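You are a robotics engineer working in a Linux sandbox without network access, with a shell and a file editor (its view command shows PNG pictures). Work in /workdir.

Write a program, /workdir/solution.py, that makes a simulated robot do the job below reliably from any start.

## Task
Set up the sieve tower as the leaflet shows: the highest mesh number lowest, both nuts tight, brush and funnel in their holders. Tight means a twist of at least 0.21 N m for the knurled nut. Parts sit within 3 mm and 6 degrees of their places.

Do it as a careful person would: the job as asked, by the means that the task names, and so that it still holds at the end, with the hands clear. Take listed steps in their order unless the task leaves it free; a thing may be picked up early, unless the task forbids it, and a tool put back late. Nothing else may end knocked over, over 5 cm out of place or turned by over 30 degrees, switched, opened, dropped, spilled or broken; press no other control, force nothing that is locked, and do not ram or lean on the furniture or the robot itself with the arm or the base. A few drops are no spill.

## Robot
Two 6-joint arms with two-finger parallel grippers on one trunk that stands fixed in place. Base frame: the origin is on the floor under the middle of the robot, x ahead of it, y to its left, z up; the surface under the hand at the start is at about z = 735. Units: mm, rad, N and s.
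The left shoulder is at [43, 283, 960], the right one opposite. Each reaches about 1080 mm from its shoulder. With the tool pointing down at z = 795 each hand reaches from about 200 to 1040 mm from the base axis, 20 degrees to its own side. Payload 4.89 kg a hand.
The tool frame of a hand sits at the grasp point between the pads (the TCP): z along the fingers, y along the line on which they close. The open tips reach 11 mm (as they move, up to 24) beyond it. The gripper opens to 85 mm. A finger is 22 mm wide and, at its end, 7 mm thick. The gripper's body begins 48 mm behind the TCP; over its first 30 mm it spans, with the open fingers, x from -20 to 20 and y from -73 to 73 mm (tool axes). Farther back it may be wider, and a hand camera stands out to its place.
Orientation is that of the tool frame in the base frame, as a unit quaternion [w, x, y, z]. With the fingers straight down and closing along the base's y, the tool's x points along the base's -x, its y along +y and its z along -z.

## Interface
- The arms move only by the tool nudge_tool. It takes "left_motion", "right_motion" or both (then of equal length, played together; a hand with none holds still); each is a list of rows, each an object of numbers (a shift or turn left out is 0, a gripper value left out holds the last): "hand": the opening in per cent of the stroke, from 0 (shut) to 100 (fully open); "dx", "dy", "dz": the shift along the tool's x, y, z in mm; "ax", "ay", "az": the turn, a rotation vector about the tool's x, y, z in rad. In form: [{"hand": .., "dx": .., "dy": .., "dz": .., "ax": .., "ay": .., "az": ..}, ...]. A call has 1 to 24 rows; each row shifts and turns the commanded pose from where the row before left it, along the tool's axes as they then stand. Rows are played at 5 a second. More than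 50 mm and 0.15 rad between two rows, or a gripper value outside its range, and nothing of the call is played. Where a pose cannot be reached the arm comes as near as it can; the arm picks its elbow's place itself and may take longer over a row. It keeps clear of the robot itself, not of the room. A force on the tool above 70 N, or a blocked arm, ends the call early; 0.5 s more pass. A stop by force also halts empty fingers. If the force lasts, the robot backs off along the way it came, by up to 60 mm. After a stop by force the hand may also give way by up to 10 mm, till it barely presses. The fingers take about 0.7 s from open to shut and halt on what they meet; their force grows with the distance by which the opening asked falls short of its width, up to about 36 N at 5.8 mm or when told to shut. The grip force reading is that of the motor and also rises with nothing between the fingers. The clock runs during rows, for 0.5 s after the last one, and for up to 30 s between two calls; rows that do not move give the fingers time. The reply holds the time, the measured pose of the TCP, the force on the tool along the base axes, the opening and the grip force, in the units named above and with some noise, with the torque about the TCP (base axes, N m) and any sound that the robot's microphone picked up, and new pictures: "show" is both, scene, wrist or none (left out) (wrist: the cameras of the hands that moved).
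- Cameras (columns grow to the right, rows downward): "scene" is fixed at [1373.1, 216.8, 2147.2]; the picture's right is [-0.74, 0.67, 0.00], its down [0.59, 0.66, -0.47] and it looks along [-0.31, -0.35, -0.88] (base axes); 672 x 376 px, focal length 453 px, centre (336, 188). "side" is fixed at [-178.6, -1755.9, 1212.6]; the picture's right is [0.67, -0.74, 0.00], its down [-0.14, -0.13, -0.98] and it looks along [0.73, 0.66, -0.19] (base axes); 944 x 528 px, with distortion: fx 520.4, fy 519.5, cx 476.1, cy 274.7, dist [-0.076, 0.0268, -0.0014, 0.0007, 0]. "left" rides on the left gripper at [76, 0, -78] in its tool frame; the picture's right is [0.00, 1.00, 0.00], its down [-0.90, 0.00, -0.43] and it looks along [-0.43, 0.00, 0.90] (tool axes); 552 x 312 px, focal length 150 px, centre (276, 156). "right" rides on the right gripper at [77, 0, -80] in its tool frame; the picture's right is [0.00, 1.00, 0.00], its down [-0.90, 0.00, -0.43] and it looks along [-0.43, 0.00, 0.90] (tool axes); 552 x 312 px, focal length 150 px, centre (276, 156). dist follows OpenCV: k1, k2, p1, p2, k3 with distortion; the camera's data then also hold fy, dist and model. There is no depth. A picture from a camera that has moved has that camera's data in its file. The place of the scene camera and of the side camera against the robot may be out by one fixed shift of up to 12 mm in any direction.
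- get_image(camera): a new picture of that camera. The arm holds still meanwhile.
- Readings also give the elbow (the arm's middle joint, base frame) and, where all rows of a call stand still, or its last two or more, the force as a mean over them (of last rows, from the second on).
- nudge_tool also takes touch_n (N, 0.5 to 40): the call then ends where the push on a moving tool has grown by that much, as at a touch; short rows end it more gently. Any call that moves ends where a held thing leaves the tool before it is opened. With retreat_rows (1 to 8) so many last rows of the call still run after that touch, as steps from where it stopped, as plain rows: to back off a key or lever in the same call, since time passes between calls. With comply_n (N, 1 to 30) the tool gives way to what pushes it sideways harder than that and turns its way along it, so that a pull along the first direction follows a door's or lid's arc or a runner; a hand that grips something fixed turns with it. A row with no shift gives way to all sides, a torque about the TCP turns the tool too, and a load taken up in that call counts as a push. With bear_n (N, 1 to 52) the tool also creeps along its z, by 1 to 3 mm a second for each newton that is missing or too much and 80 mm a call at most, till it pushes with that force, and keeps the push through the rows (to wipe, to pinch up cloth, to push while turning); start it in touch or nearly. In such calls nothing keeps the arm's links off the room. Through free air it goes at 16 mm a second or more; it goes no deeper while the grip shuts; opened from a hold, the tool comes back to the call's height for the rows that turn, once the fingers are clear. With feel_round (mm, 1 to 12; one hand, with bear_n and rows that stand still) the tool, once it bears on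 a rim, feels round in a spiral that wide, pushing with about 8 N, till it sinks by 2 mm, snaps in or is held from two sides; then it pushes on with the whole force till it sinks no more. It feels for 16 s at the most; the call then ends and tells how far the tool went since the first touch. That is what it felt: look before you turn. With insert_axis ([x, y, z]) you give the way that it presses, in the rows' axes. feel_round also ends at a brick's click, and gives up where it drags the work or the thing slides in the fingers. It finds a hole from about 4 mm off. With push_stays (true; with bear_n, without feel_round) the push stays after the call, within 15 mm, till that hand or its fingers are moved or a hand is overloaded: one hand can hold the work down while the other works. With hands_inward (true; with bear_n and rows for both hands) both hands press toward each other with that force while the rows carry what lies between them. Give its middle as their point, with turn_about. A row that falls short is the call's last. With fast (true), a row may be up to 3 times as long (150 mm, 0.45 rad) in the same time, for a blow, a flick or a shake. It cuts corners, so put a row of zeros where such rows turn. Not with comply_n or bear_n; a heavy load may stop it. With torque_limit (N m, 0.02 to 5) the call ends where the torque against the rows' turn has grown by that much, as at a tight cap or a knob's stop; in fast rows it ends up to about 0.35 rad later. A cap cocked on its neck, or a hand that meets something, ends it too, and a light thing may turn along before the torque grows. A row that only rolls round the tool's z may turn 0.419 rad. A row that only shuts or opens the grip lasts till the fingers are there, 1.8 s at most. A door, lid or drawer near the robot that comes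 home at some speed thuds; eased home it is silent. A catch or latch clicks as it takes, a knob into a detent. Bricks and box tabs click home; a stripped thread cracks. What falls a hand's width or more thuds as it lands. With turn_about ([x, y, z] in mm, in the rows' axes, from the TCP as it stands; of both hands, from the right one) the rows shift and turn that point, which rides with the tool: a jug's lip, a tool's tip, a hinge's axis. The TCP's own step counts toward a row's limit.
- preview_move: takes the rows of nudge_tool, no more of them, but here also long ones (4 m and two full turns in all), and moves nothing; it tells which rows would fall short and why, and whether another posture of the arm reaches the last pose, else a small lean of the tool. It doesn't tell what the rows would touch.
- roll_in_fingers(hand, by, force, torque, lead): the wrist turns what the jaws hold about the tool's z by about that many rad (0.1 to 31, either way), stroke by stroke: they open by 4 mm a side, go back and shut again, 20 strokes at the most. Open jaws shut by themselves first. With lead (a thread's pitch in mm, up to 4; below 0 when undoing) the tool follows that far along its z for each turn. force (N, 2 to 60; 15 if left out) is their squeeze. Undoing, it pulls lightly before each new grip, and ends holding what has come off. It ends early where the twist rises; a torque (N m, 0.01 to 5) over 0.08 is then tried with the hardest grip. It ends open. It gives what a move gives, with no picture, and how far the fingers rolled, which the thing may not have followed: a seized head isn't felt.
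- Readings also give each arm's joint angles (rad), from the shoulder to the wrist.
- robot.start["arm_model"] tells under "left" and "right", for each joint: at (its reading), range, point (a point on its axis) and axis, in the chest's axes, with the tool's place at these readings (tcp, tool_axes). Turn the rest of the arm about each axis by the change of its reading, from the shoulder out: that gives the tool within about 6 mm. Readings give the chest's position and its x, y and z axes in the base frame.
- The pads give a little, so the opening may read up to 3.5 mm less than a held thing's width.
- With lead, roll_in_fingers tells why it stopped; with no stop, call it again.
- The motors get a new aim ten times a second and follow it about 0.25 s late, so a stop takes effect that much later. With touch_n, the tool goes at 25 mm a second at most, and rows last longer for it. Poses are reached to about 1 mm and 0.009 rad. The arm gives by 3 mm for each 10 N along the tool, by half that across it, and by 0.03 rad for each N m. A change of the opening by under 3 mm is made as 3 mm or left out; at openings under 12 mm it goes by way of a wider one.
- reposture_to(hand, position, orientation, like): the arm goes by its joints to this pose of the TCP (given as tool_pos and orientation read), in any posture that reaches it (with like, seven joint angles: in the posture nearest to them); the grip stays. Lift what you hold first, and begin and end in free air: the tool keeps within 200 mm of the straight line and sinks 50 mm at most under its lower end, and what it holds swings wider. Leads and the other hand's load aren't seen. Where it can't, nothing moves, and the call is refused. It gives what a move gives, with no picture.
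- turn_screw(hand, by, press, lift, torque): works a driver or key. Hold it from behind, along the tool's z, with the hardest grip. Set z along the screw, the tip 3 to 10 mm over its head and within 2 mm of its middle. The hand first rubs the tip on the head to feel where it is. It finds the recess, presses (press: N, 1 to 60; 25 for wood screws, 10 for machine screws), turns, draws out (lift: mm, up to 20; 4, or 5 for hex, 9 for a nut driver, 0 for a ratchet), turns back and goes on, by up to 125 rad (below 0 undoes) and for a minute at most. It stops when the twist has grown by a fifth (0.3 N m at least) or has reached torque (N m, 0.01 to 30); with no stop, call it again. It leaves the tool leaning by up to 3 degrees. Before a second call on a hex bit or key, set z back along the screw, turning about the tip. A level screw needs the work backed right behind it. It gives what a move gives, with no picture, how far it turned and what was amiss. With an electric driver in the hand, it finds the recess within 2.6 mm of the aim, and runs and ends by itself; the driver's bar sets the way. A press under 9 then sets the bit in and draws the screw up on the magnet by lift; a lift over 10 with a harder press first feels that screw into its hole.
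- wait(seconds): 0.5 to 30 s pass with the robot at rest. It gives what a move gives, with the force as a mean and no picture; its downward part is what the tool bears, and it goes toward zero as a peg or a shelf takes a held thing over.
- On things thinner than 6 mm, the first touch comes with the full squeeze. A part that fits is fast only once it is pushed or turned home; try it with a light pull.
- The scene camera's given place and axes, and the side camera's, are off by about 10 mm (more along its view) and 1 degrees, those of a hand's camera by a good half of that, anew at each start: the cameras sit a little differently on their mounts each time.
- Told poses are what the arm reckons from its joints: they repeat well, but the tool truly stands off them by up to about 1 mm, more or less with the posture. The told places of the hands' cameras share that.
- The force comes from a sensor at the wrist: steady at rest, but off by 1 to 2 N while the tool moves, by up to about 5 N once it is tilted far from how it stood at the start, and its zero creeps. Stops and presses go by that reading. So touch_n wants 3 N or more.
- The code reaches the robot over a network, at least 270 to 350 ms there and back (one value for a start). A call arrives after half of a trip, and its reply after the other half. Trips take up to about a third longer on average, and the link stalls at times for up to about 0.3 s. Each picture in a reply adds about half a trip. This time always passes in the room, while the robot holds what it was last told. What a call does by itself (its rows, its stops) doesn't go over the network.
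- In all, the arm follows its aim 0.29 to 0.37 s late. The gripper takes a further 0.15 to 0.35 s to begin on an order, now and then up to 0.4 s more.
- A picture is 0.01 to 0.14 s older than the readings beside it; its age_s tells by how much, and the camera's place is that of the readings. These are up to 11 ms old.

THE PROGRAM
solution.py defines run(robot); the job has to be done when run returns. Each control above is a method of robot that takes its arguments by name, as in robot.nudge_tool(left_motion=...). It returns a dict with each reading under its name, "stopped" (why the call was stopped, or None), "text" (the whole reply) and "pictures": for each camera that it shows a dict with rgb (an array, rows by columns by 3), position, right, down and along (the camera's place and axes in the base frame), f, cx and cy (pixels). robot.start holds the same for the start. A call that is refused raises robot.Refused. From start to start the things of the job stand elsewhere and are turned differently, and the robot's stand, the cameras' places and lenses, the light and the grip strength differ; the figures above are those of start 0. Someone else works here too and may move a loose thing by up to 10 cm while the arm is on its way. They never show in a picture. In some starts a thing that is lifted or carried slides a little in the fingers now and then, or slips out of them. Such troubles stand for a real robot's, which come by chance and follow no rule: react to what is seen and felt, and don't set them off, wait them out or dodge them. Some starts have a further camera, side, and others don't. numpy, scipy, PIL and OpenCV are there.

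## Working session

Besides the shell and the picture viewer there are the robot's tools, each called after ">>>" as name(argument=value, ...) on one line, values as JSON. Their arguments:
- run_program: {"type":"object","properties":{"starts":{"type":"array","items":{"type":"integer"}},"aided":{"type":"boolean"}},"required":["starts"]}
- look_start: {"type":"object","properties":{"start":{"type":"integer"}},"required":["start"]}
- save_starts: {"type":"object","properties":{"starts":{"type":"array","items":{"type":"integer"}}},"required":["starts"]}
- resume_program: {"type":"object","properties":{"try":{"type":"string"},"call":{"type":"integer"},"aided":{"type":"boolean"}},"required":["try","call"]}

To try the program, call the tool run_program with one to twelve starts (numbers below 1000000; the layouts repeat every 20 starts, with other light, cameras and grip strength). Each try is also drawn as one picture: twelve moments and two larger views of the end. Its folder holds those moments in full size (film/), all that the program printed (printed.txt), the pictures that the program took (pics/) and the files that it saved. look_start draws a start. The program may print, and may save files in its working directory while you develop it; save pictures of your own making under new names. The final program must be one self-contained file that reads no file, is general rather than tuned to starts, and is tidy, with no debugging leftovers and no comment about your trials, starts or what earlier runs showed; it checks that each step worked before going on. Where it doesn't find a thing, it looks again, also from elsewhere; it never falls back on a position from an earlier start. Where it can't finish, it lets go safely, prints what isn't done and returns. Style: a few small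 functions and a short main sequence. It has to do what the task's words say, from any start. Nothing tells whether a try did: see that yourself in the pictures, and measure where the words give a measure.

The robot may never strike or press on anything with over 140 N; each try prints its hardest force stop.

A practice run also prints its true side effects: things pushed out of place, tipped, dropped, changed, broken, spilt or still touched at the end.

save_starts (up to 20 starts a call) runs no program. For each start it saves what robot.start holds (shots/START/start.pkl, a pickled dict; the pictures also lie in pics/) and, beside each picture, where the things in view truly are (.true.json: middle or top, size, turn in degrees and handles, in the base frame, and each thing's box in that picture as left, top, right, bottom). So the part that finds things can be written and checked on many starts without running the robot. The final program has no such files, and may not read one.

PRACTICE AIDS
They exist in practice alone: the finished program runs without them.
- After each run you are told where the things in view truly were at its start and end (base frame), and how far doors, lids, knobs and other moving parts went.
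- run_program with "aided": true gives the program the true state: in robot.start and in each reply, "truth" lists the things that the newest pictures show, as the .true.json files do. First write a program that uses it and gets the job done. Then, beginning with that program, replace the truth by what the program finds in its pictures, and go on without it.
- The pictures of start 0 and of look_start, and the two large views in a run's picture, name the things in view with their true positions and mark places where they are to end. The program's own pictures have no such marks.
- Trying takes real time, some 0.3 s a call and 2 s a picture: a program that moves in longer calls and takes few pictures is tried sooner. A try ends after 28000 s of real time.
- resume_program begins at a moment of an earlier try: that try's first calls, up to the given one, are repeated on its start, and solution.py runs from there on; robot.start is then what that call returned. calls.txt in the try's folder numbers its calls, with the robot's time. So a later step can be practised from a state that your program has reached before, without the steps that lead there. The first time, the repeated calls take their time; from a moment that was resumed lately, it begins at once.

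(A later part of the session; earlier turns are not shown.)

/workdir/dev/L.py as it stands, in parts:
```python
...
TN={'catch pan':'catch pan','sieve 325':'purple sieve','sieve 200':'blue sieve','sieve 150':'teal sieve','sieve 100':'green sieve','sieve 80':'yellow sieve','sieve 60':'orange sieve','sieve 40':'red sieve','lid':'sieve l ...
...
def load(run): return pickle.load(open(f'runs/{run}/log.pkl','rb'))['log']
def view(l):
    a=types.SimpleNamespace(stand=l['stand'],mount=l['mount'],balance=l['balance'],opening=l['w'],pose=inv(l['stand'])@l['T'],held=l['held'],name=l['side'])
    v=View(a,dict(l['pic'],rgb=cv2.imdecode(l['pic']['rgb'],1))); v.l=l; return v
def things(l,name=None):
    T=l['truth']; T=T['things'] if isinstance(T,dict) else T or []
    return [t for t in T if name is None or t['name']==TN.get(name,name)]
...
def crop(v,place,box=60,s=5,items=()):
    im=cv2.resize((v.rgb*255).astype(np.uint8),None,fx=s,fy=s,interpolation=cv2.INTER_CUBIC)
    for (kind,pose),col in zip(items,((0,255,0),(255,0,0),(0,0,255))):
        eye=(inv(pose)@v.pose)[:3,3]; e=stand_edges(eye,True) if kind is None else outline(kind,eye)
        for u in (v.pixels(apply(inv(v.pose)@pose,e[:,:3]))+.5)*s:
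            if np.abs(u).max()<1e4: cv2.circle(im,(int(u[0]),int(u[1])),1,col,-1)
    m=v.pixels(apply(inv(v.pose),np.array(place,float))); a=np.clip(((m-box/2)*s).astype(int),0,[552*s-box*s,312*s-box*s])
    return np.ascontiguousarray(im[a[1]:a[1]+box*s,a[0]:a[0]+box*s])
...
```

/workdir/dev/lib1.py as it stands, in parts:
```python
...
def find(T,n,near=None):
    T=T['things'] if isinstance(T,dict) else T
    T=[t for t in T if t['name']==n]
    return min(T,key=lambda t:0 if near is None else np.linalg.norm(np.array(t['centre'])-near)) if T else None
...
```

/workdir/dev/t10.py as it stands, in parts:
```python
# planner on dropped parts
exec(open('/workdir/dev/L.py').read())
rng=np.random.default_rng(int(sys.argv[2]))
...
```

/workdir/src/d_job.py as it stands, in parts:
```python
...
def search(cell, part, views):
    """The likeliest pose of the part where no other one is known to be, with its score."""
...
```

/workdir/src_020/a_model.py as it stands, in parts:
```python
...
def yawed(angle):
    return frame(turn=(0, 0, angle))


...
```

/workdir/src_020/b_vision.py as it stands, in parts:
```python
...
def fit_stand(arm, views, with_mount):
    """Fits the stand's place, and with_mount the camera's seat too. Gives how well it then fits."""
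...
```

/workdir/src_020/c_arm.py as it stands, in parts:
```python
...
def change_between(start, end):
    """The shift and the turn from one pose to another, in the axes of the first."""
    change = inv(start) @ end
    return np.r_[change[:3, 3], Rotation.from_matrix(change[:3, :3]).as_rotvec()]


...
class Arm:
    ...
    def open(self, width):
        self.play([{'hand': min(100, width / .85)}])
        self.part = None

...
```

```bash
cd /workdir; for s in 46 58; do echo "##### $s"; sed -n '/== brush/,$p' runs/020_start$s/dbg.txt | sed 's/  */ /g' | cut -c1-190 | head -40; done; echo; echo "#### 48"; sed -n '/== funnel/,/== brush/p' runs/020_start48/dbg.txt | sed 's/  */ /g' | cut -c1-190| head -40
```

```text
##### 46
== brush call 905 clock 2244 real 4482
 located [127, 128] right [ 3.6 -305. 794.7] tilt 0 like 0.58 ex 0.55 err [ 0.2 -0.2 0.1] truetilt 0 
 plan right to [-56. 66. 763.] angles [ 0.1 -28.6 0.2]
 picked 129 w 12.0 shift [-0. 0.1 0. ] err [ 0.1 -0.3 0.1] truetilt 0
 FORCED DROP [ -10.8 -256.3 882. ]
 TROUBLE 929 <run_path>.Trouble: the held thing left the tool [ -10.8 -256.3 882. ] w 0.0
 MISS [130, 131] [ -14.4 -247.7 754.6] tilt 86 like 0.38 err [ 9.3 -17. 1. ] truetilt 89
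 located [130, 131] right [ -14.4 -247.7 754.6] tilt 86 like 0.38 ex 0.39 err [ 9.3 -17. 1. ] truetilt 89 
 plan right to [-140. 0. 747.] angles [ 25.5 12.9 -63.1]
 picked 132 w 12.0 shift [ 0.1 0. -0. ] err [ 9.1 -17. 0.9] truetilt 89
 TROUBLE 962 <run_path>.Trouble: something is in the way [-159.2 0.2 832.6] w 11.6
 located [133, 134] right [-143.5 -2.7 794.8] tilt 180 like 0.55 ex 0.70 err [2.1 0.1 0.1] truetilt 180 
 plan NONE
 DRAGGED [-125.5 -2.7 794.8] tilt 180
 MISS [135, 136] [-114.4 1.3 755.2] tilt 91 like 0.36 err [-19.8 -3. -9.5] truetilt 103
 located [135, 136] right [-114.4 1.3 755.2] tilt 91 like 0.36 ex 0.38 err [-19.8 -3. -9.5] truetilt 103 
 plan left to [-163.8 -41.2 753. ] angles [ 0.1 -1. 6.8]
 picked 137 w 13.3 shift [ 0. -0.3 -0. ] err [-20. -4.6 -9.2] truetilt 103
 located [138, 139] left [-147.9 -17. 753.7] tilt 89 like 0.42 ex 0.41 err [2.5 2.3 0.2] truetilt 89 
 plan right to [-163.8 -41.2 753. ] angles [ 0.8 -0.5 60.1]
 picked 140 w 12.0 shift [ 0.2 -0.1 0. ] err [2.8 3.7 0.1] truetilt 89
 located [141, 142] right [-141.7 -4.3 753.9] tilt 89 like 0.63 ex 0.60 err [ 0.8 -0.5 0.2] truetilt 89 
 plan right to [-163.8 -41.2 753. ] angles [ 0.9 -0.5 59.9]
 picked 143 w 12.0 shift [ 0.3 -0.2 -0. ] err [ 1.3 -0.8 0.3] truetilt 89
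 located [144, 145] right [-139.6 0.3 753.7] tilt 89 like 0.66 ex 0.60 err [-0. 0. 0.1] truetilt 89 
 plan right to [-163.8 -41.2 753. ] angles [ 1.1 -0.6 60.3]
 picked 146 w 12.0 shift [-0.1 0. 0. ] err [-0.3 0.2 0.3] truetilt 89
 located [147, 148] right [-139.4 0.3 753.8] tilt 89 like 0.64 ex 0.58 err [0.2 0.1 0.1] truetilt 89 
 plan right to [-163.8 -41.2 753. ] angles [ 0.9 -0.5 59.8]
 picked 149 w 12.0 shift [ 0.2 -0.1 -0. ] err [ 0.6 -0.2 0. ] truetilt 89
 located [150, 151] right [-139.9 0.3 753.8] tilt 89 like 0.66 ex 0.59 err [0.7 0. 0.1] truetilt 89 
 plan right to [-163.8 -41.2 753. ] angles [ 1. -0.6 60. ]
 picked 152 w 12.0 shift [-0.2 0.1 0. ] err [ 0.5 0.1 -0.2] truetilt 89
 located [153, 154] right [-139.2 0.1 754.2] tilt 89 like 0.67 ex 0.57 err [ 0.4 -0.2 0.5] truetilt 89 
 plan right to [-163.8 -41.2 753. ] angles [ 0.7 -0.4 60. ]
 picked 155 w 12.0 shift [-0. 0. -0.] err [ 0.4 -0.2 0.6] truetilt 89
 located [156, 157] right [-140.1 0.4 753.9] tilt 89 like 0.65 ex 0.57 err [0.5 0.1 0.2] truetilt 89 
 plan right to [-163.8 -41.2 753. ] angles [ 0.8 -0.5 59.9]
 picked 158 w 12.0 shift [ 0.4 -0.2 -0. ] err [ 0.9 -0.1 0.4] truetilt 89
 located [159, 160] right [-139.8 0.1 754.1] tilt 89 like 0.66 ex 0.60 err [-0.2 -0.2 0.4] truetilt 89 
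##### 58
== brush call 972 clock 2312 real 4991
 located [128, 129] right [ 4.1 -305. 794.7] tilt 0 like 0.63 ex 0.57 err [-0.1 0. -0.2] truetilt 0 
 plan right to [-56. 66. 763.] angles [ 0.1 -28.6 0.2]
 picked 130 w 12.0 shift [-0. 0.1 0. ] err [ 0.3 -0.1 -0.2] truetilt 0
 FORCED DROP [ -27.2 -159.3 880.4]
 TROUBLE 994 <run_path>.Trouble: the held thing left the tool [ -27.2 -159.3 880.4] w 0.0
 MISS [131, 132] [ -9.6 -175.6 756.2] tilt 86 like 0.01 err [-43.8 33.5 2.3] truetilt 89
 survey 1008
 search brush [ 33.3 -208.5 756.7] tilt 94 0.57
 located [141, 142] right [ 34.4 -209.4 751.7] tilt 89 like 0.64 ex 0.63 err [ 0.2 -0.3 -2.2] truetilt 89 
 plan right to [-163.8 -41.2 753. ] angles [ 0.6 -0.7 42.3]
 picked 143 w 12.3 shift [-0.4 0.4 0. ] err [-0.3 0.2 -2.5] truetilt 89
 located [144, 145] right [-138.3 -0.9 754.2] tilt 89 like 0.68 ex 0.62 err [ 0.3 -0.9 0.3] truetilt 89 
 plan right to [-163.8 -41.2 753. ] angles [ 0.7 -0.4 60.2]
 picked 146 w 12.0 shift [-0.2 0.1 -0. ] err [ 0.2 -0.8 0.3] truetilt 89
 located [147, 148] right [-141.2 2. 754.3] tilt 90 like 0.68 ex 0.63 err [-0.6 -0.1 0.4] truetilt 89 
 plan right to [-163.8 -41.2 753. ] angles [ 0.3 -0.1 59.8]
 picked 149 w 12.3 shift [-0.1 0. 0. ] err [-0.6 -0. 0.3] truetilt 89
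 located [150, 151] right [-141.4 1.2 753.9] tilt 89 like 0.68 ex 0.61 err [-0.7 -0.8 0. ] truetilt 89 
 plan right to [-163.8 -41.2 753. ] angles [ 1.1 -0.6 60.3]
 picked 152 w 12.0 shift [ 0.1 -0.1 -0. ] err [-0.6 -0.9 0.2] truetilt 89
 located [153, 154] right [-140. -0. 753.6] tilt 89 like 0.68 ex 0.60 err [-0.3 -0.1 -0.4] truetilt 89 
 plan right to [-163.8 -41.2 753. ] angles [ 1.1 -0.6 60.2]
 picked 155 w 12.0 shift [ 0.9 -0.5 -0. ] err [ 0.5 -0.5 -0.7] truetilt 89
 located [156, 157] right [-140. 0.2 753.8] tilt 89 like 0.67 ex 0.62 err [-0.4 -0.9 -0.2] truetilt 89 
 plan right to [-163.8 -41.2 753. ] angles [ 0.9 -0.5 59.9]
 picked 158 w 12.0 shift [-0.4 0.3 0. ] err [-0.7 -0.7 -0.2] truetilt 89
 located [159, 160] right [-139.1 0.5 754.2] tilt 89 like 0.67 ex 0.60 err [-0.4 -0.6 0.2] truetilt 89 
 plan right to [-163.8 -41.2 753. ] angles [ 0.5 -0.3 60. ]
 picked 161 w 12.0 shift [-0.1 0.1 -0. ] err [-0.7 -0.4 0.4] truetilt 89
 located [162, 163] right [-139.6 0.7 753.4] tilt 89 like 0.68 ex 0.60 err [ 0.1 -0.4 -0.6] truetilt 89 
 plan right to [-163.8 -41.2 753. ] angles [ 1.2 -0.7 59.8]
 picked 164 w 12.0 shift [ 0.1 -0.1 0. ] err [ 0.1 -0.4 -0.5] truetilt 89
 located [165, 166] right [-139.7 0.7 753.5] tilt 89 like 0.69 ex 0.62 err [-0. -0.3 -0.5] truetilt 89 
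 plan right to [-163.8 -41.2 753. ] angles [ 1. -0.6 60.1]
 picked 167 w 12.0 shift [ 0. -0. 0.] err [ 0. -0.4 -0.5] truetilt 89
 located [168, 169] right [-139.3 1.1 753.6] tilt 89 like 0.69 ex 0.61 err [-0.6 0. -0.3] truetilt 89 
 plan right to [-163.8 -41.2 753. ] angles [ 1.2 -0.7 60.4]
 picked 170 w 12.0 shift [-0.6 0.4 0. ] err [-1. 0.2 -0.5] truetilt 89
 located [171, 172] right [-139.3 0.4 753.8] tilt 89 like 0.69 ex 0.59 err [-0.7 -0.7 -0.1] truetilt 89 

#### 48
== funnel call 911 clock 2148 real 4191
 located [121, 122] right [ 77.7 -149.4 780. ] tilt 0 like 0.60 ex 0.44 err [ 0.8 -0.5 0.6] truetilt 0 
 plan right to [-56. -66. 763.] angles [ 24.8 -14.3 60.1]
 picked 123 w 42.7 shift [-0.8 -1.5 0. ] err [-0.1 -2. 0.6] truetilt 0
 SOUND 937 ['heard: thud']
 FORCED DROP [ 62.7 -149.8 988.7]
 TROUBLE 938 <run_path>.Trouble: the held thing left the tool [ 62.7 -149.8 988.7] w 0.0
 MISS [124, 125] [ 82.2 -161.5 760.9] tilt 75 like 0.11 err [-32.7 37.4 7.5] truetilt 85
 survey 954
 search funnel [ -8.6 28.5 796. ] tilt 0 0.23
 MISS [134, 135] [ 2.1 12.8 779.9] tilt 72 like 0.17 err [-111.6 213.9 26.1] truetilt 85
 MISS goal [136, 137] [-43.5 -51.1 799. ] tilt 1 like 0.23 err [-158.3 147.9 45.6] truetilt 85
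 MISS [136, 137] [-62. -65.7 796. ] tilt 0 like 0.17 err [-176.8 133.3 42.6] truetilt 85
 survey 993
 search funnel [-55.9 85. 796. ] tilt 0 0.17
 MISS [146, 147] [-68.6 69.7 777.1] tilt 71 like 0.20 err [-182.3 270.8 23.3] truetilt 85
 survey 1023
 search funnel [-42.2 8.1 776.9] tilt 75 0.28
 MISS [156, 157] [-32.1 23.8 796. ] tilt 0 like 0.15 err [-146.9 222.7 42.6] truetilt 85
 survey 1057
 search funnel [ -7.3 23. 796. ] tilt 0 0.24
 MISS [166, 167] [ 1.6 8.4 776.6] tilt 71 like 0.19 err [-112.2 209.5 22.8] truetilt 85
 MISS goal [168, 169] [-68.3 -49.7 817.7] tilt 1 like 0.19 err [-183.1 149.3 64.2] truetilt 85
 MISS [168, 169] [-65.2 -63.2 779.4] tilt 77 like 0.31 err [-180. 135.8 25.9] truetilt 85
 survey 1099
 search funnel [-55.5 84.9 796. ] tilt 0 0.17
 MISS [178, 179] [-38.1 85.3 776.9] tilt 75 like 0.22 err [-151.8 286.5 23.1] truetilt 85
 survey 1131
 search funnel [-42.2 12.2 775.6] tilt 76 0.31
 MISS [188, 189] [-53.6 12.6 776.8] tilt 71 like 0.15 err [-168.4 211.5 23.3] truetilt 85
 GAVE UP the funnel was not found
== brush call 1167 clock 2770 real 5135
```

```bash
cd /workdir; python3 - <<'E'
import glob,re
for f in sorted(glob.glob('runs/018*/dbg.txt')+glob.glob('runs/020*/dbg.txt')):
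    part=None; last=''
    for l in open(f):
        if l.startswith('=='): part=l[3:].split(' call')[0]
        if 'hold' in l: last=re.sub(' +',' ',l.strip())
        m=re.search(r'seated touches (\d+)',l)
        if m and int(m.group(1))>1 and not part.startswith(('sieve','lid','catch')): print(f[5:16],part,re.sub(' +',' ',l.strip())[15:110],'|',last[last.find('err'):last.find('true')])
        if 'STAND' in l: print(f[5:16],part,l.strip())
E
```

```text
018_start21 brush 4 [24.8 24.8 -0.3 -0.3] [ 3.7 -0.5 -0.3] F [-0.4, -0.3, 1.5] | err [4.5 0.5 0.4] 
018_start23 brush 4 [25.5 25.5 -0.2 -0.2] [ 3.6 0.2 -0.2] F [1.2, -0.3, 0.3] | err [ 5. -0.6 -0.6] 
018_start29 right buffer 4 [24.9 2.7 -0.8 -0.7] [ 1.1 1.1 -0.7] F [-0.4, 0.1, 1.5] | err [-0. -0.1 -0.5] 
018_start29 brush 4 [25.9 25.9 -0.4 -0.4] [ 5.6 -0.2 -0.4] F [-2.2, 2.1, 2.6] | err [ 5.9 -0.7 -0.1] 
018_start33 left buffer 2 [26. 0.3] [-0.2 0.6 0.3] F [0.4, 0.7, 0.4] | err [-0.2 1. 0.5] 
018_start33 brush 4 [22.4 10.6 -0.6 -0.6] [ 1.8 1.6 -0.6] F [-1.6, -4.2, 1.5] | err [ 2.7 -0. 0.4] 
018_start34 clamp bar 4 [12.3 11.4 -0.3 -0.3] [-0.4 -0.4 -0.3] F [0.3, -0.4, -0.7] | err [-0.5 0.2 0. ] 
018_start34 left nut 4 [14.9 14. 7.8 7.8] [-0.4 1.5 7.8] F [1.5, -0.8, 1.3] | err [ 0.6 -0.7 0.6] 
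018_start34 funnel 2 [14.8 -0.2] [-1.1 -0.5 -0.2] F [-0.6, -0.4, 0.0] | err [-1.7 0.1 -0.3] 
018_start34 brush 4 [22.4 22.5 -0.3 -0.3] [ 2.5 1.2 -0.3] F [-1.6, -2.0, 0.4] | err [ 2.2 0. -0.7] 
018_start36 brush 4 [22.4 15.8 0.1 0.1] [3. 1.4 0.1] F [-0.9, 1.0, 0.8] | err [1.9 0.3 0.6] 
018_start37 clamp bar 6 [37.7 37.7 13.7 13.6 0. 0. ] [ 0.7 -1.2 0. ] F [-0.7, -0.5, 0.7] | err [-0.1 -0.8 -0.1] 
018_start37 left buffer 4 [24.2 24. -1.4 -1.3] [ 0.1 -1.6 -1.3] F [-0.1, -0.2, 0.1] | err [ 0.3 -0.8 -1.9] 
018_start37 brush 4 [22.9 22.6 -0. -0. ] [ 2.2 0.9 -0. ] F [-0.7, -0.7, -0.1] | err [ 2.4 -0.4 -0.1] 
020_start40 right buffer 4 [27.2 26.9 0.3 0.3] [ 0. -0. 0.3] F [-0.7, 0.0, 1.8] | err [-0.9 0.1 1.4] 
020_start40 right nut 2 [14.3 8. ] [-0.2 0.2 8. ] F [-1.1, -0.7, 1.4] | err [-0.2 -0.3 1.3] 
020_start42 clamp bar 2 [12. 0.6] [0.7 0.2 0.6] F [-0.1, 0.5, 0.8] | err [ 0.1 -0.2 1.1] 
020_start44 clamp bar 4 [ 9. 8.7 -0.4 -0.4] [-1. -0.9 -0.4] F [-0.2, 0.4, 0.4] | err [ 0.3 -0.4 0.6] 
020_start44 right buffer 4 [26.6 26.3 -0.9 -0.9] [-0.1 -0.3 -0.9] F [-0.2, -0.3, 1.3] | err [ 0.2 -0. 0.8] 
020_start44 left buffer 4 [24.1 24. -1.5 -1.5] [ 0.2 -0.3 -1.5] F [-0.2, 0.1, 0.9] | err [-0.4 -0.2 -2.2] 
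020_start47 right nut 4 [14. 11.4 6.8 6.8] [ 2.1 -4.4 6.8] F [-2.2, -3.5, 1.8] | err [ 0.8 -0.4 0.2] 
020_start47 right nut STAND moved [ 6.6 -3.8  0.   0.   0.  -5.4]
020_start47 right nut 4 [15.4 15.4 7.2 7.2] [-3.4 -3.5 7.2] F [0.9, -1.5, 1.4] | err [ 0.5 -0.4 -0.1] 
020_start47 right nut STAND moved [-0.9 -2.7 -0.   0.   0.  -2.8]
020_start48 clamp bar 4 [13.2 12.7 -0.4 -0.4] [ 0.5 0.4 -0.4] F [-0.8, -1.2, 0.0] | err [-0.1 -1.1 -0.2] 
020_start48 right buffer 2 [26.3 0.1] [0.5 1. 0.1] F [0.3, -0.7, 0.6] | err [ 0.4 -0.2 0.4] 
020_start52 left buffer 2 [26. -0.4] [ 0.3 -0.2 -0.4] F [-0.2, -0.7, 0.0] | err [-0.6 0.5 0.3] 
020_start53 right buffer 4 [22.4 22.3 -5.8 -4.6] [-1.2 3. -4.6] F [-1.0, 0.1, 0.7] | err [-0.1 2.9 -4.6] 
020_start57 left buffer 4 [26.5 26.3 -0.4 -0.4] [ 1. -1.9 -0.4] F [0.3, 0.1, 1.3] | err [-0.1 -1.5 -0.1] 
020_start58 right buffer 6 [27.6 27.1 19.2 19.2 -1.4 -1.4] [ 0.1 -2.9 -1.4] F [0.0, -0.3, 0.8] | err [ 0.3 -1.8 0.3] 
020_start58 left buffer 4 [25.5 26. -1.8 -1.8] [ 2.5 0.6 -1.8] F [-3.2, -3.2, 1.1] | err [ 0.3 0.8 -0.1] 
020_start58 left nut 4 [14. 14. 7.4 7.4] [ 0.9 -0.4 7.4] F [0.1, 0.2, 0.3] | err [-0.4 0.2 -0.1] 
020_start59 clamp bar 4 [39.7 38.9 2.1 2.1] [-0.3 -1.2 2.1] F [0.2, -1.3, 0.3] | err [-0.2 -0. 2.3] 
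```

```bash
cd /workdir; sed -n '/== clamp bar/,/== funnel/p' runs/020_start47/dbg.txt | sed 's/  */ /g' | cut -c1-175 | head -64; head -12 runs/020_start47/dbg.txt | grep cal
```

```text
== clamp bar call 622 clock 1266 real 1960
 located [87, 88] right [ -22.1 -189.2 752. ] tilt 0 like 0.87 ex 0.67 err [-0.4 -0.3 0.5] truetilt 0 
 plan right to [ 0. 0. 913.] angles [ 0. -0. 23.6]
 picked 89 w 24.1 shift [ 0.1 -0. -0. ] err [-0.3 -0.4 0.5] truetilt 0
 hold 90 w 24.1 change [0. 0. 0. 0. 0. 0.] err [-0. 0.1 0.7] truetilt 0 angles [-0.1 -0.2 89.9]
 seated touches 1 [0.5] [ 0.1 -0.1 0.5] F [0.2, -1.1, 0.4]
 located [91, 92] right [ -0.1 0.1 917.8] tilt 0 like 0.67 ex 0.67 err [-0.6 -0.1 0.4] truetilt 0 GOAL
== right buffer call 666 clock 1363 real 2066
 located [93, 94] right [ -56.7 -384. 753. ] tilt 0 like 0.80 ex 0.71 err [ 0.3 -0.3 0.5] truetilt 0 
 plan right to [ 0. -70. 923.] angles [-0. -0. 0.3]
 picked 95 w 18.0 shift [-0.6 0.1 0. ] err [-0.3 -0.2 0.5] truetilt 0
 hold 96 w 18.0 change [0. 0. 0. 0. 0. 0.] err [-0.2 -1. 0.5] truetilt 0 angles [-0.3 0.3 90.1]
 seated touches 1 [0.3] [ 0.3 -0.7 0.3] F [0.2, -1.5, 1.3]
 located [97, 98] right [ 0.3 -70. 928.6] tilt 0 like 0.67 ex 0.56 err [-0.1 -0.2 0.1] truetilt 0 GOAL
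== left buffer call 719 clock 1470 real 2194
 located [99, 100] right [ -9.1 -346.2 753. ] tilt 0 like 0.82 ex 0.71 err [-0.1 -0.3 0.5] truetilt 0 
 plan right to [-140. 0. 747.] angles [ 8.1 -8.1 45.3]
 picked 101 w 18.7 shift [ 0.6 -0.3 0. ] err [ 0.4 -0.6 0.5] truetilt 0
 located [102, 103] right [-139.4 -0.2 753. ] tilt 0 like 0.70 ex 0.64 err [ 0.1 -0.6 0.5] truetilt 0 
 plan right to [ 0. 70. 923.] angles [ 0. -0. 0.3]
 picked 104 w 18.0 shift [ 0.2 -0.2 -0. ] err [ 0.3 -0.8 0.5] truetilt 0
 hold 105 w 18.0 change [0. 0. 0. 0. 0. 0.] err [0.2 1.1 0.5] truetilt 0 angles [-0.2 0.1 90.1]
 seated touches 1 [0.2] [0.4 0.7 0.2] F [0.3, -1.0, 1.4]
 located [106, 107] left [ 0.2 69.9 929.3] tilt 0 like 0.62 ex 0.58 err [ 0.3 -0.8 0.9] truetilt 0 GOAL
== right nut call 804 clock 1654 real 2432
 located [108, 109] right [-153.3 -368.7 753.5] tilt 0 like 0.86 ex 0.73 err [-0.3 -0.1 1. ] truetilt 0 
 plan right to [ 0. -70. 935.] angles [-0. 0. 0.4]
 picked 110 w 25.9 shift [ 0.5 -0.5 -0. ] err [ 0.1 -0.6 1. ] truetilt 0
 hold 111 w 25.9 change [0. 0. 0. 0. 0. 0.] err [ 0.8 -0.4 0.2] truetilt 0 angles [-0.1 -0.1 0. ]
 seated touches 4 [14. 11.4 6.8 6.8] [ 2.1 -4.4 6.8] F [-2.2, -3.5, 1.8]
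 STAND moved [ 6.6 -3.8 0. 0. 0. -5.4]
 located [112, 113] right [ -3.8 -71.3 948.4] tilt 0 like 0.75 ex 0.74 err [-0.6 -0.1 -0.1] truetilt 0 
 plan right to [ 0. -70. 935.] angles [0. 0. 0.3]
 picked 114 w 25.9 shift [1.5 0.5 0. ] err [ 0.9 0.3 -0.1] truetilt 0
 hold 115 w 25.9 change [0. 0. 0. 0. 0. 0.] err [ 0.5 -0.4 -0.1] truetilt 1 angles [-0.1 0.5 0.1]
 STOP 873 stopped in row 2 (right hand): it sank and bears again, or is held from two sides; the commanded pose is now the measured one
 seated touches 4 [15.4 15.4 7.2 7.2] [-3.4 -3.5 7.2] F [0.9, -1.5, 1.4]
 STAND moved [-0.9 -2.7 -0. 0. 0. -2.8]
 located [116, 117] right [ -3.1 -71.2 948.4] tilt 0 like 0.75 ex 0.77 err [-0.8 -0.6 -0.1] truetilt 0 
 roll [475.9, 21.0, 965.7] ['clock: 1907.3', 'fingers rolled: 17.628', 'strokes: 7']
 roll [475.8, 20.9, 962.9] ['clock: 1972.4', 'fingers rolled: 15.708', 'strokes: 6']
 roll [475.8, 21.0, 962.6] ['clock: 2009.7', 'fingers rolled: 4.625', 'strokes: 4', 'stopped: the twist at the wrist rose to the torque asked for']
 located [118, 119] right [ -2.1 -71.3 939.9] tilt 0 like 0.68 ex 0.66 err [ 0.1 -0.8 -1.6] truetilt 0 GOAL
== left nut call 899 clock 2024 real 3777
 located [120, 121] right [-209.1 -308.2 747.8] tilt 90 like 0.61 ex 0.60 err [-0.1 -0.2 0.3] truetilt 90 
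 plan NONE
 TROUBLE 913 <run_path>.Trouble: no way was found to grasp the left nut [-216. -306.9 823.4] w 42.5
 located [122, 123] right [-209.3 -308. 747.6] tilt 95 like 0.59 ex 0.65 err [-0.3 -0. 0.1] truetilt 90 
 plan NONE
 TROUBLE 921 <run_path>.Trouble: no way was found to grasp the left nut [-208.9 -307.8 823. ] w 42.5
 located [124, 125] right [-208.2 -307.8 747.4] tilt 88 like 0.48 ex 0.68 err [ 0.8 0.1 -0.1] truetilt 90 
 plan NONE
 TROUBLE 929 <run_path>.Trouble: no way was found to grasp the left nut [-209.9 -309. 823.3] w 42.5
 located [126, 127] right [-209.8 -307.8 748.6] tilt 92 like 0.58 ex 0.70 err [-0.8 0.2 1.2] truetilt 90 
 plan right to [-143. -3. 756.] angles [-3.2 34.3 5.4]
 picked 128 w 25.9 shift [-0. 0.1 -0. ] err [-0.8 0.3 1.2] truetilt 90
 TROUBLE 948 <run_path>.Trouble: the left nut cannot be set down as it is held [-205.6 -307.2 767. ] w 25.9
 located [129, 130] right [-209.1 -308.2 747.7] tilt 89 like 0.61 ex 0.77 err [-0.1 -0.2 0.2] truetilt 90 
 plan NONE
 TROUBLE 959 <run_path>.Trouble: no way was found to grasp the left nut [-215.6 -307.7 829. ] w 43.9
 located [131, 132] right [-208.8 -308.3 747.6] tilt 88 like 0.56 ex 0.65 err [ 0.2 -0.3 0.1] truetilt 90 
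 plan NONE
 TROUBLE 967 <run_path>.Trouble: no way was found to grasp the left nut [-217.1 -287.3 819.2] w 43.9
 located [133, 134] right [-208.4 -307.9 746.9] tilt 88 like 0.56 ex 0.61 err [ 0.6 0.1 -0.6] truetilt 90 
cal left [476.1  97.2   0.6] yaw -0.0008 [-3.4 -1.6  3.6  0.2  1.   0. ] [106.  112.2 121.7]
cal right [475.5  97.8   0.5] yaw 0.0014 [ 0.2 -3.1  0.   1.2  1.5 -0. ] [110.9 116.4 126.4]
```

```bash
cd /workdir; export OMP_NUM_THREADS=1; cat > /tmp/a.py <<'E'
exec(open('/workdir/dev/L.py').read())
L=load('020_start47')
print([ (t['name'],t['centre'],t.get('yaw')) for t in things(L[108]) if 'sieve' not in t['name'] or 'stand' in t['name'] or 'base' in t['name']])
print([ (t['name'],t['centre'],t.get('yaw')) for t in things(L[112]) if 'sieve' not in t['name'] or 'stand' in t['name'] or 'base' in t['name']])
print([ (t['name'],t['centre'],t.get('yaw')) for t in things(L[116]) if 'sieve' not in t['name'] or 'stand' in t['name'] or 'base' in t['name']])
s0=L[108]['stand']
for ids in ((112,113),(116,117),(118,119)):
    V=[view(L[i]) for i in ids]; arm=V[0].arm; V[1].arm=arm
    for yaw in (0,-.035,-.07,-.1):
        arm.stand=s0@yawed(yaw); t=time.time(); q=fit_stand(arm,V,False); print(ids,yaw,'q %.3f'%q,change_between(s0,arm.stand)*[1,1,1,57.3,57.3,57.3],'%.1fs'%(time.time()-t))
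V=[view(L[i]) for i in (112,113)]
for v in V: v.arm.stand=L[114]['stand']
cv2.imwrite('v/a.png',np.vstack([crop(v,(0,0,800),300,2,[(None,np.eye(4))]) for v in V]).reshape(2,600,600,3).transpose(1,0,2,3).reshape(600,1200,3)[...,::-1])
E
python3 /tmp/a.py
```

```text
[('catch pan', [476.0, 98.0, 776.0], 93.0), ('clamp bar', [476.0, 98.0, 918.0], 90.0), ('rubber buffer', [476.0, 28.0, 929.0], 23.0), ('rubber buffer', [476.0, 168.0, 929.0], -112.0), ('powder funnel', [281.0, 60.0, 780.0], 123.0), ('knurled nut', [323.0, -271.0, 753.0], 24.0), ('knurled nut', [260.0, -208.0, 748.0], 96.0)]
[('catch pan', [481.0, 93.0, 776.0], 90.0), ('clamp bar', [481.0, 93.0, 918.0], 87.0), ('rubber buffer', [477.0, 23.0, 929.0], 19.0), ('rubber buffer', [485.0, 163.0, 929.0], -116.0), ('powder funnel', [281.0, 60.0, 780.0], 123.0), ('knurled nut', [477.0, 23.0, 949.0], 22.0), ('knurled nut', [260.0, -208.0, 748.0], 96.0)]
[('catch pan', [480.0, 90.0, 776.0], 89.0), ('clamp bar', [480.0, 91.0, 918.0], 86.0), ('rubber buffer', [476.0, 21.0, 929.0], 18.0), ('rubber buffer', [485.0, 160.0, 929.0], -117.0), ('powder funnel', [281.0, 60.0, 780.0], 123.0), ('knurled nut', [476.0, 21.0, 949.0], 21.0), ('knurled nut', [260.0, -208.0, 748.0], 96.0)]
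(112, 113) 0 q 0.694 [ 6.62 -3.76  0.    0.    0.   -1.56] 1.1s
(112, 113) -0.035 q 0.732 [ 6.34 -4.28  0.    0.    0.   -2.02] 1.1s
(112, 113) -0.07 q 0.754 [ 6.14 -4.63  0.    0.    0.   -2.45] 1.5s
(112, 113) -0.1 q 0.771 [ 5.59 -4.95  0.    0.    0.   -3.12] 1.1s
(116, 117) 0 q 0.587 [ 6.16 -5.81 -0.    0.    0.   -1.86] 1.2s
(116, 117) -0.035 q 0.646 [ 5.62 -6.58 -0.    0.    0.   -2.44] 1.3s
(116, 117) -0.07 q 0.687 [ 5.12 -7.13 -0.    0.    0.   -3.15] 0.6s
(116, 117) -0.1 q 0.709 [ 4.69 -7.59 -0.    0.    0.   -3.88] 0.6s
(118, 119) 0 q 0.641 [ 5.59 -5.94 -0.    0.    0.   -1.82] 0.6s
(118, 119) -0.035 q 0.662 [ 5.61 -6.4   0.    0.    0.   -2.19] 0.6s
(118, 119) -0.07 q 0.711 [ 5.18 -7.17  0.    0.    0.   -3.16] 0.6s
(118, 119) -0.1 q 0.724 [ 4.96 -7.54  0.    0.    0.   -3.74] 0.6s
```

View /workdir/v/a.png

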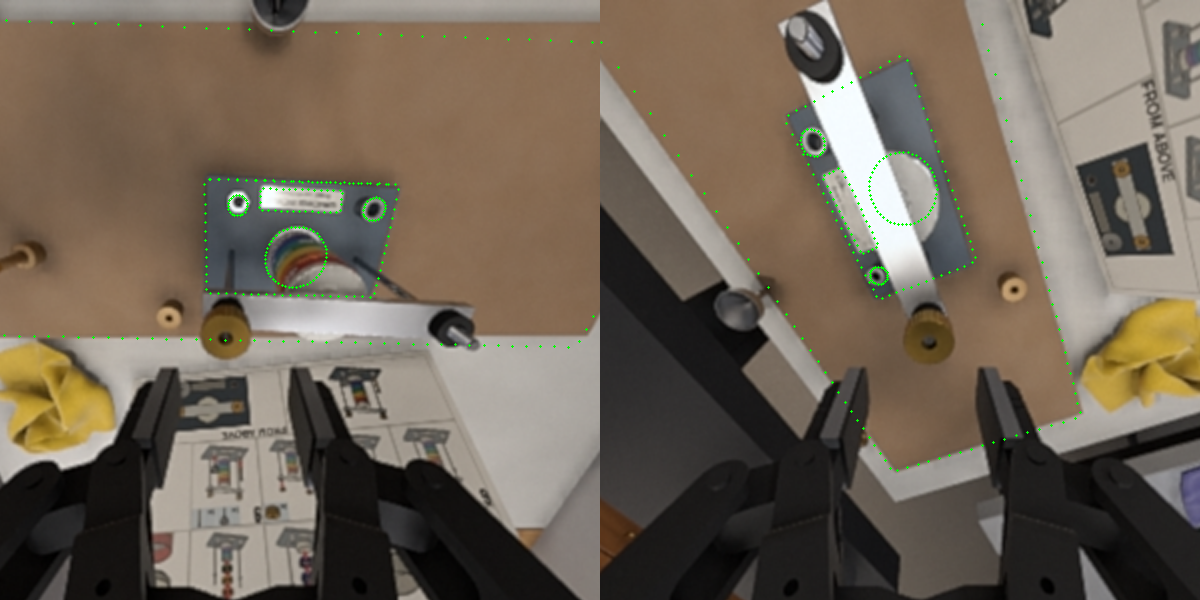

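```bash
cd /workdir; export OMP_NUM_THREADS=1; cat > /tmp/a.py <<'E'
exec(open('/workdir/dev/L.py').read())
for run in ('020_start47','020_start58','020_start53','020_start57','018_start37'):
    L=load(run); seen={}
    for i,l in enumerate(L):
        for t in things(l):
            if t['name'] in('sieve brush','clamp bar') or t['name'] not in TN.values():
                if l['part']=='brush': continue
                v=(tuple(t['centre']),t.get('yaw')); s=seen.setdefault(t['name'],[])
                if not s or s[-1][1]!=v: s.append((i,v))
    print(run)
    for k,s in seen.items(): print('  ',k,s[-6:])
E
python3 /tmp/a.py | cut -c1-330
```

```text
020_start47
   clamp bar [(0, ((454.0, -91.0, 752.0), 24.0)), (90, ((476.0, 98.0, 971.0), 90.0)), (91, ((476.0, 98.0, 918.0), 90.0)), (112, ((481.0, 93.0, 918.0), 87.0)), (115, ((480.0, 91.0, 918.0), 86.0))]
   sieve brush [(0, ((480.0, -207.0, 795.0), -90.0))]
   sieve stand [(14, ((460.0, 98.0, 849.0), -90.0))]
   sieve board [(43, ((435.0, 98.0, 755.0), -90.0))]
   yellow duster [(99, ((717.0, -243.0, 751.0), None))]
020_start58
   clamp bar [(92, ((626.0, 149.0, 918.0), 90.0)), (98, ((627.0, 148.0, 918.0), 89.0)), (104, ((626.0, 149.0, 918.0), 88.0)), (110, ((627.0, 149.0, 918.0), 88.0)), (118, ((626.0, 149.0, 918.0), 88.0)), (120, ((627.0, 149.0, 918.0), 88.0))]
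   sieve brush [(0, ((630.0, -157.0, 795.0), -90.0))]
020_start53
   clamp bar [(0, ((581.0, -195.0, 752.0), 89.0)), (103, ((386.0, 97.0, 752.0), 90.0)), (106, ((525.0, 99.0, 971.0), 91.0)), (107, ((526.0, 99.0, 918.0), 90.0))]
   sieve brush [(0, ((530.0, -207.0, 795.0), -90.0))]
020_start57
   clamp bar [(0, ((475.0, -173.0, 752.0), 103.0)), (84, ((481.0, -153.0, 752.0), 119.0)), (87, ((525.0, 48.0, 971.0), 91.0)), (88, ((525.0, 49.0, 918.0), 90.0)), (111, ((525.0, 48.0, 918.0), 90.0)), (120, ((525.0, 49.0, 918.0), 90.0))]
   sieve brush [(0, ((530.0, -257.0, 795.0), -90.0))]
018_start37
   clamp bar [(0, ((475.0, -173.0, 752.0), 103.0)), (84, ((526.0, 49.0, 971.0), -90.0)), (85, ((526.0, 48.0, 918.0), -90.0)), (102, ((526.0, 47.0, 918.0), -90.0))]
   sieve brush [(0, ((530.0, -257.0, 795.0), -90.0))]
```

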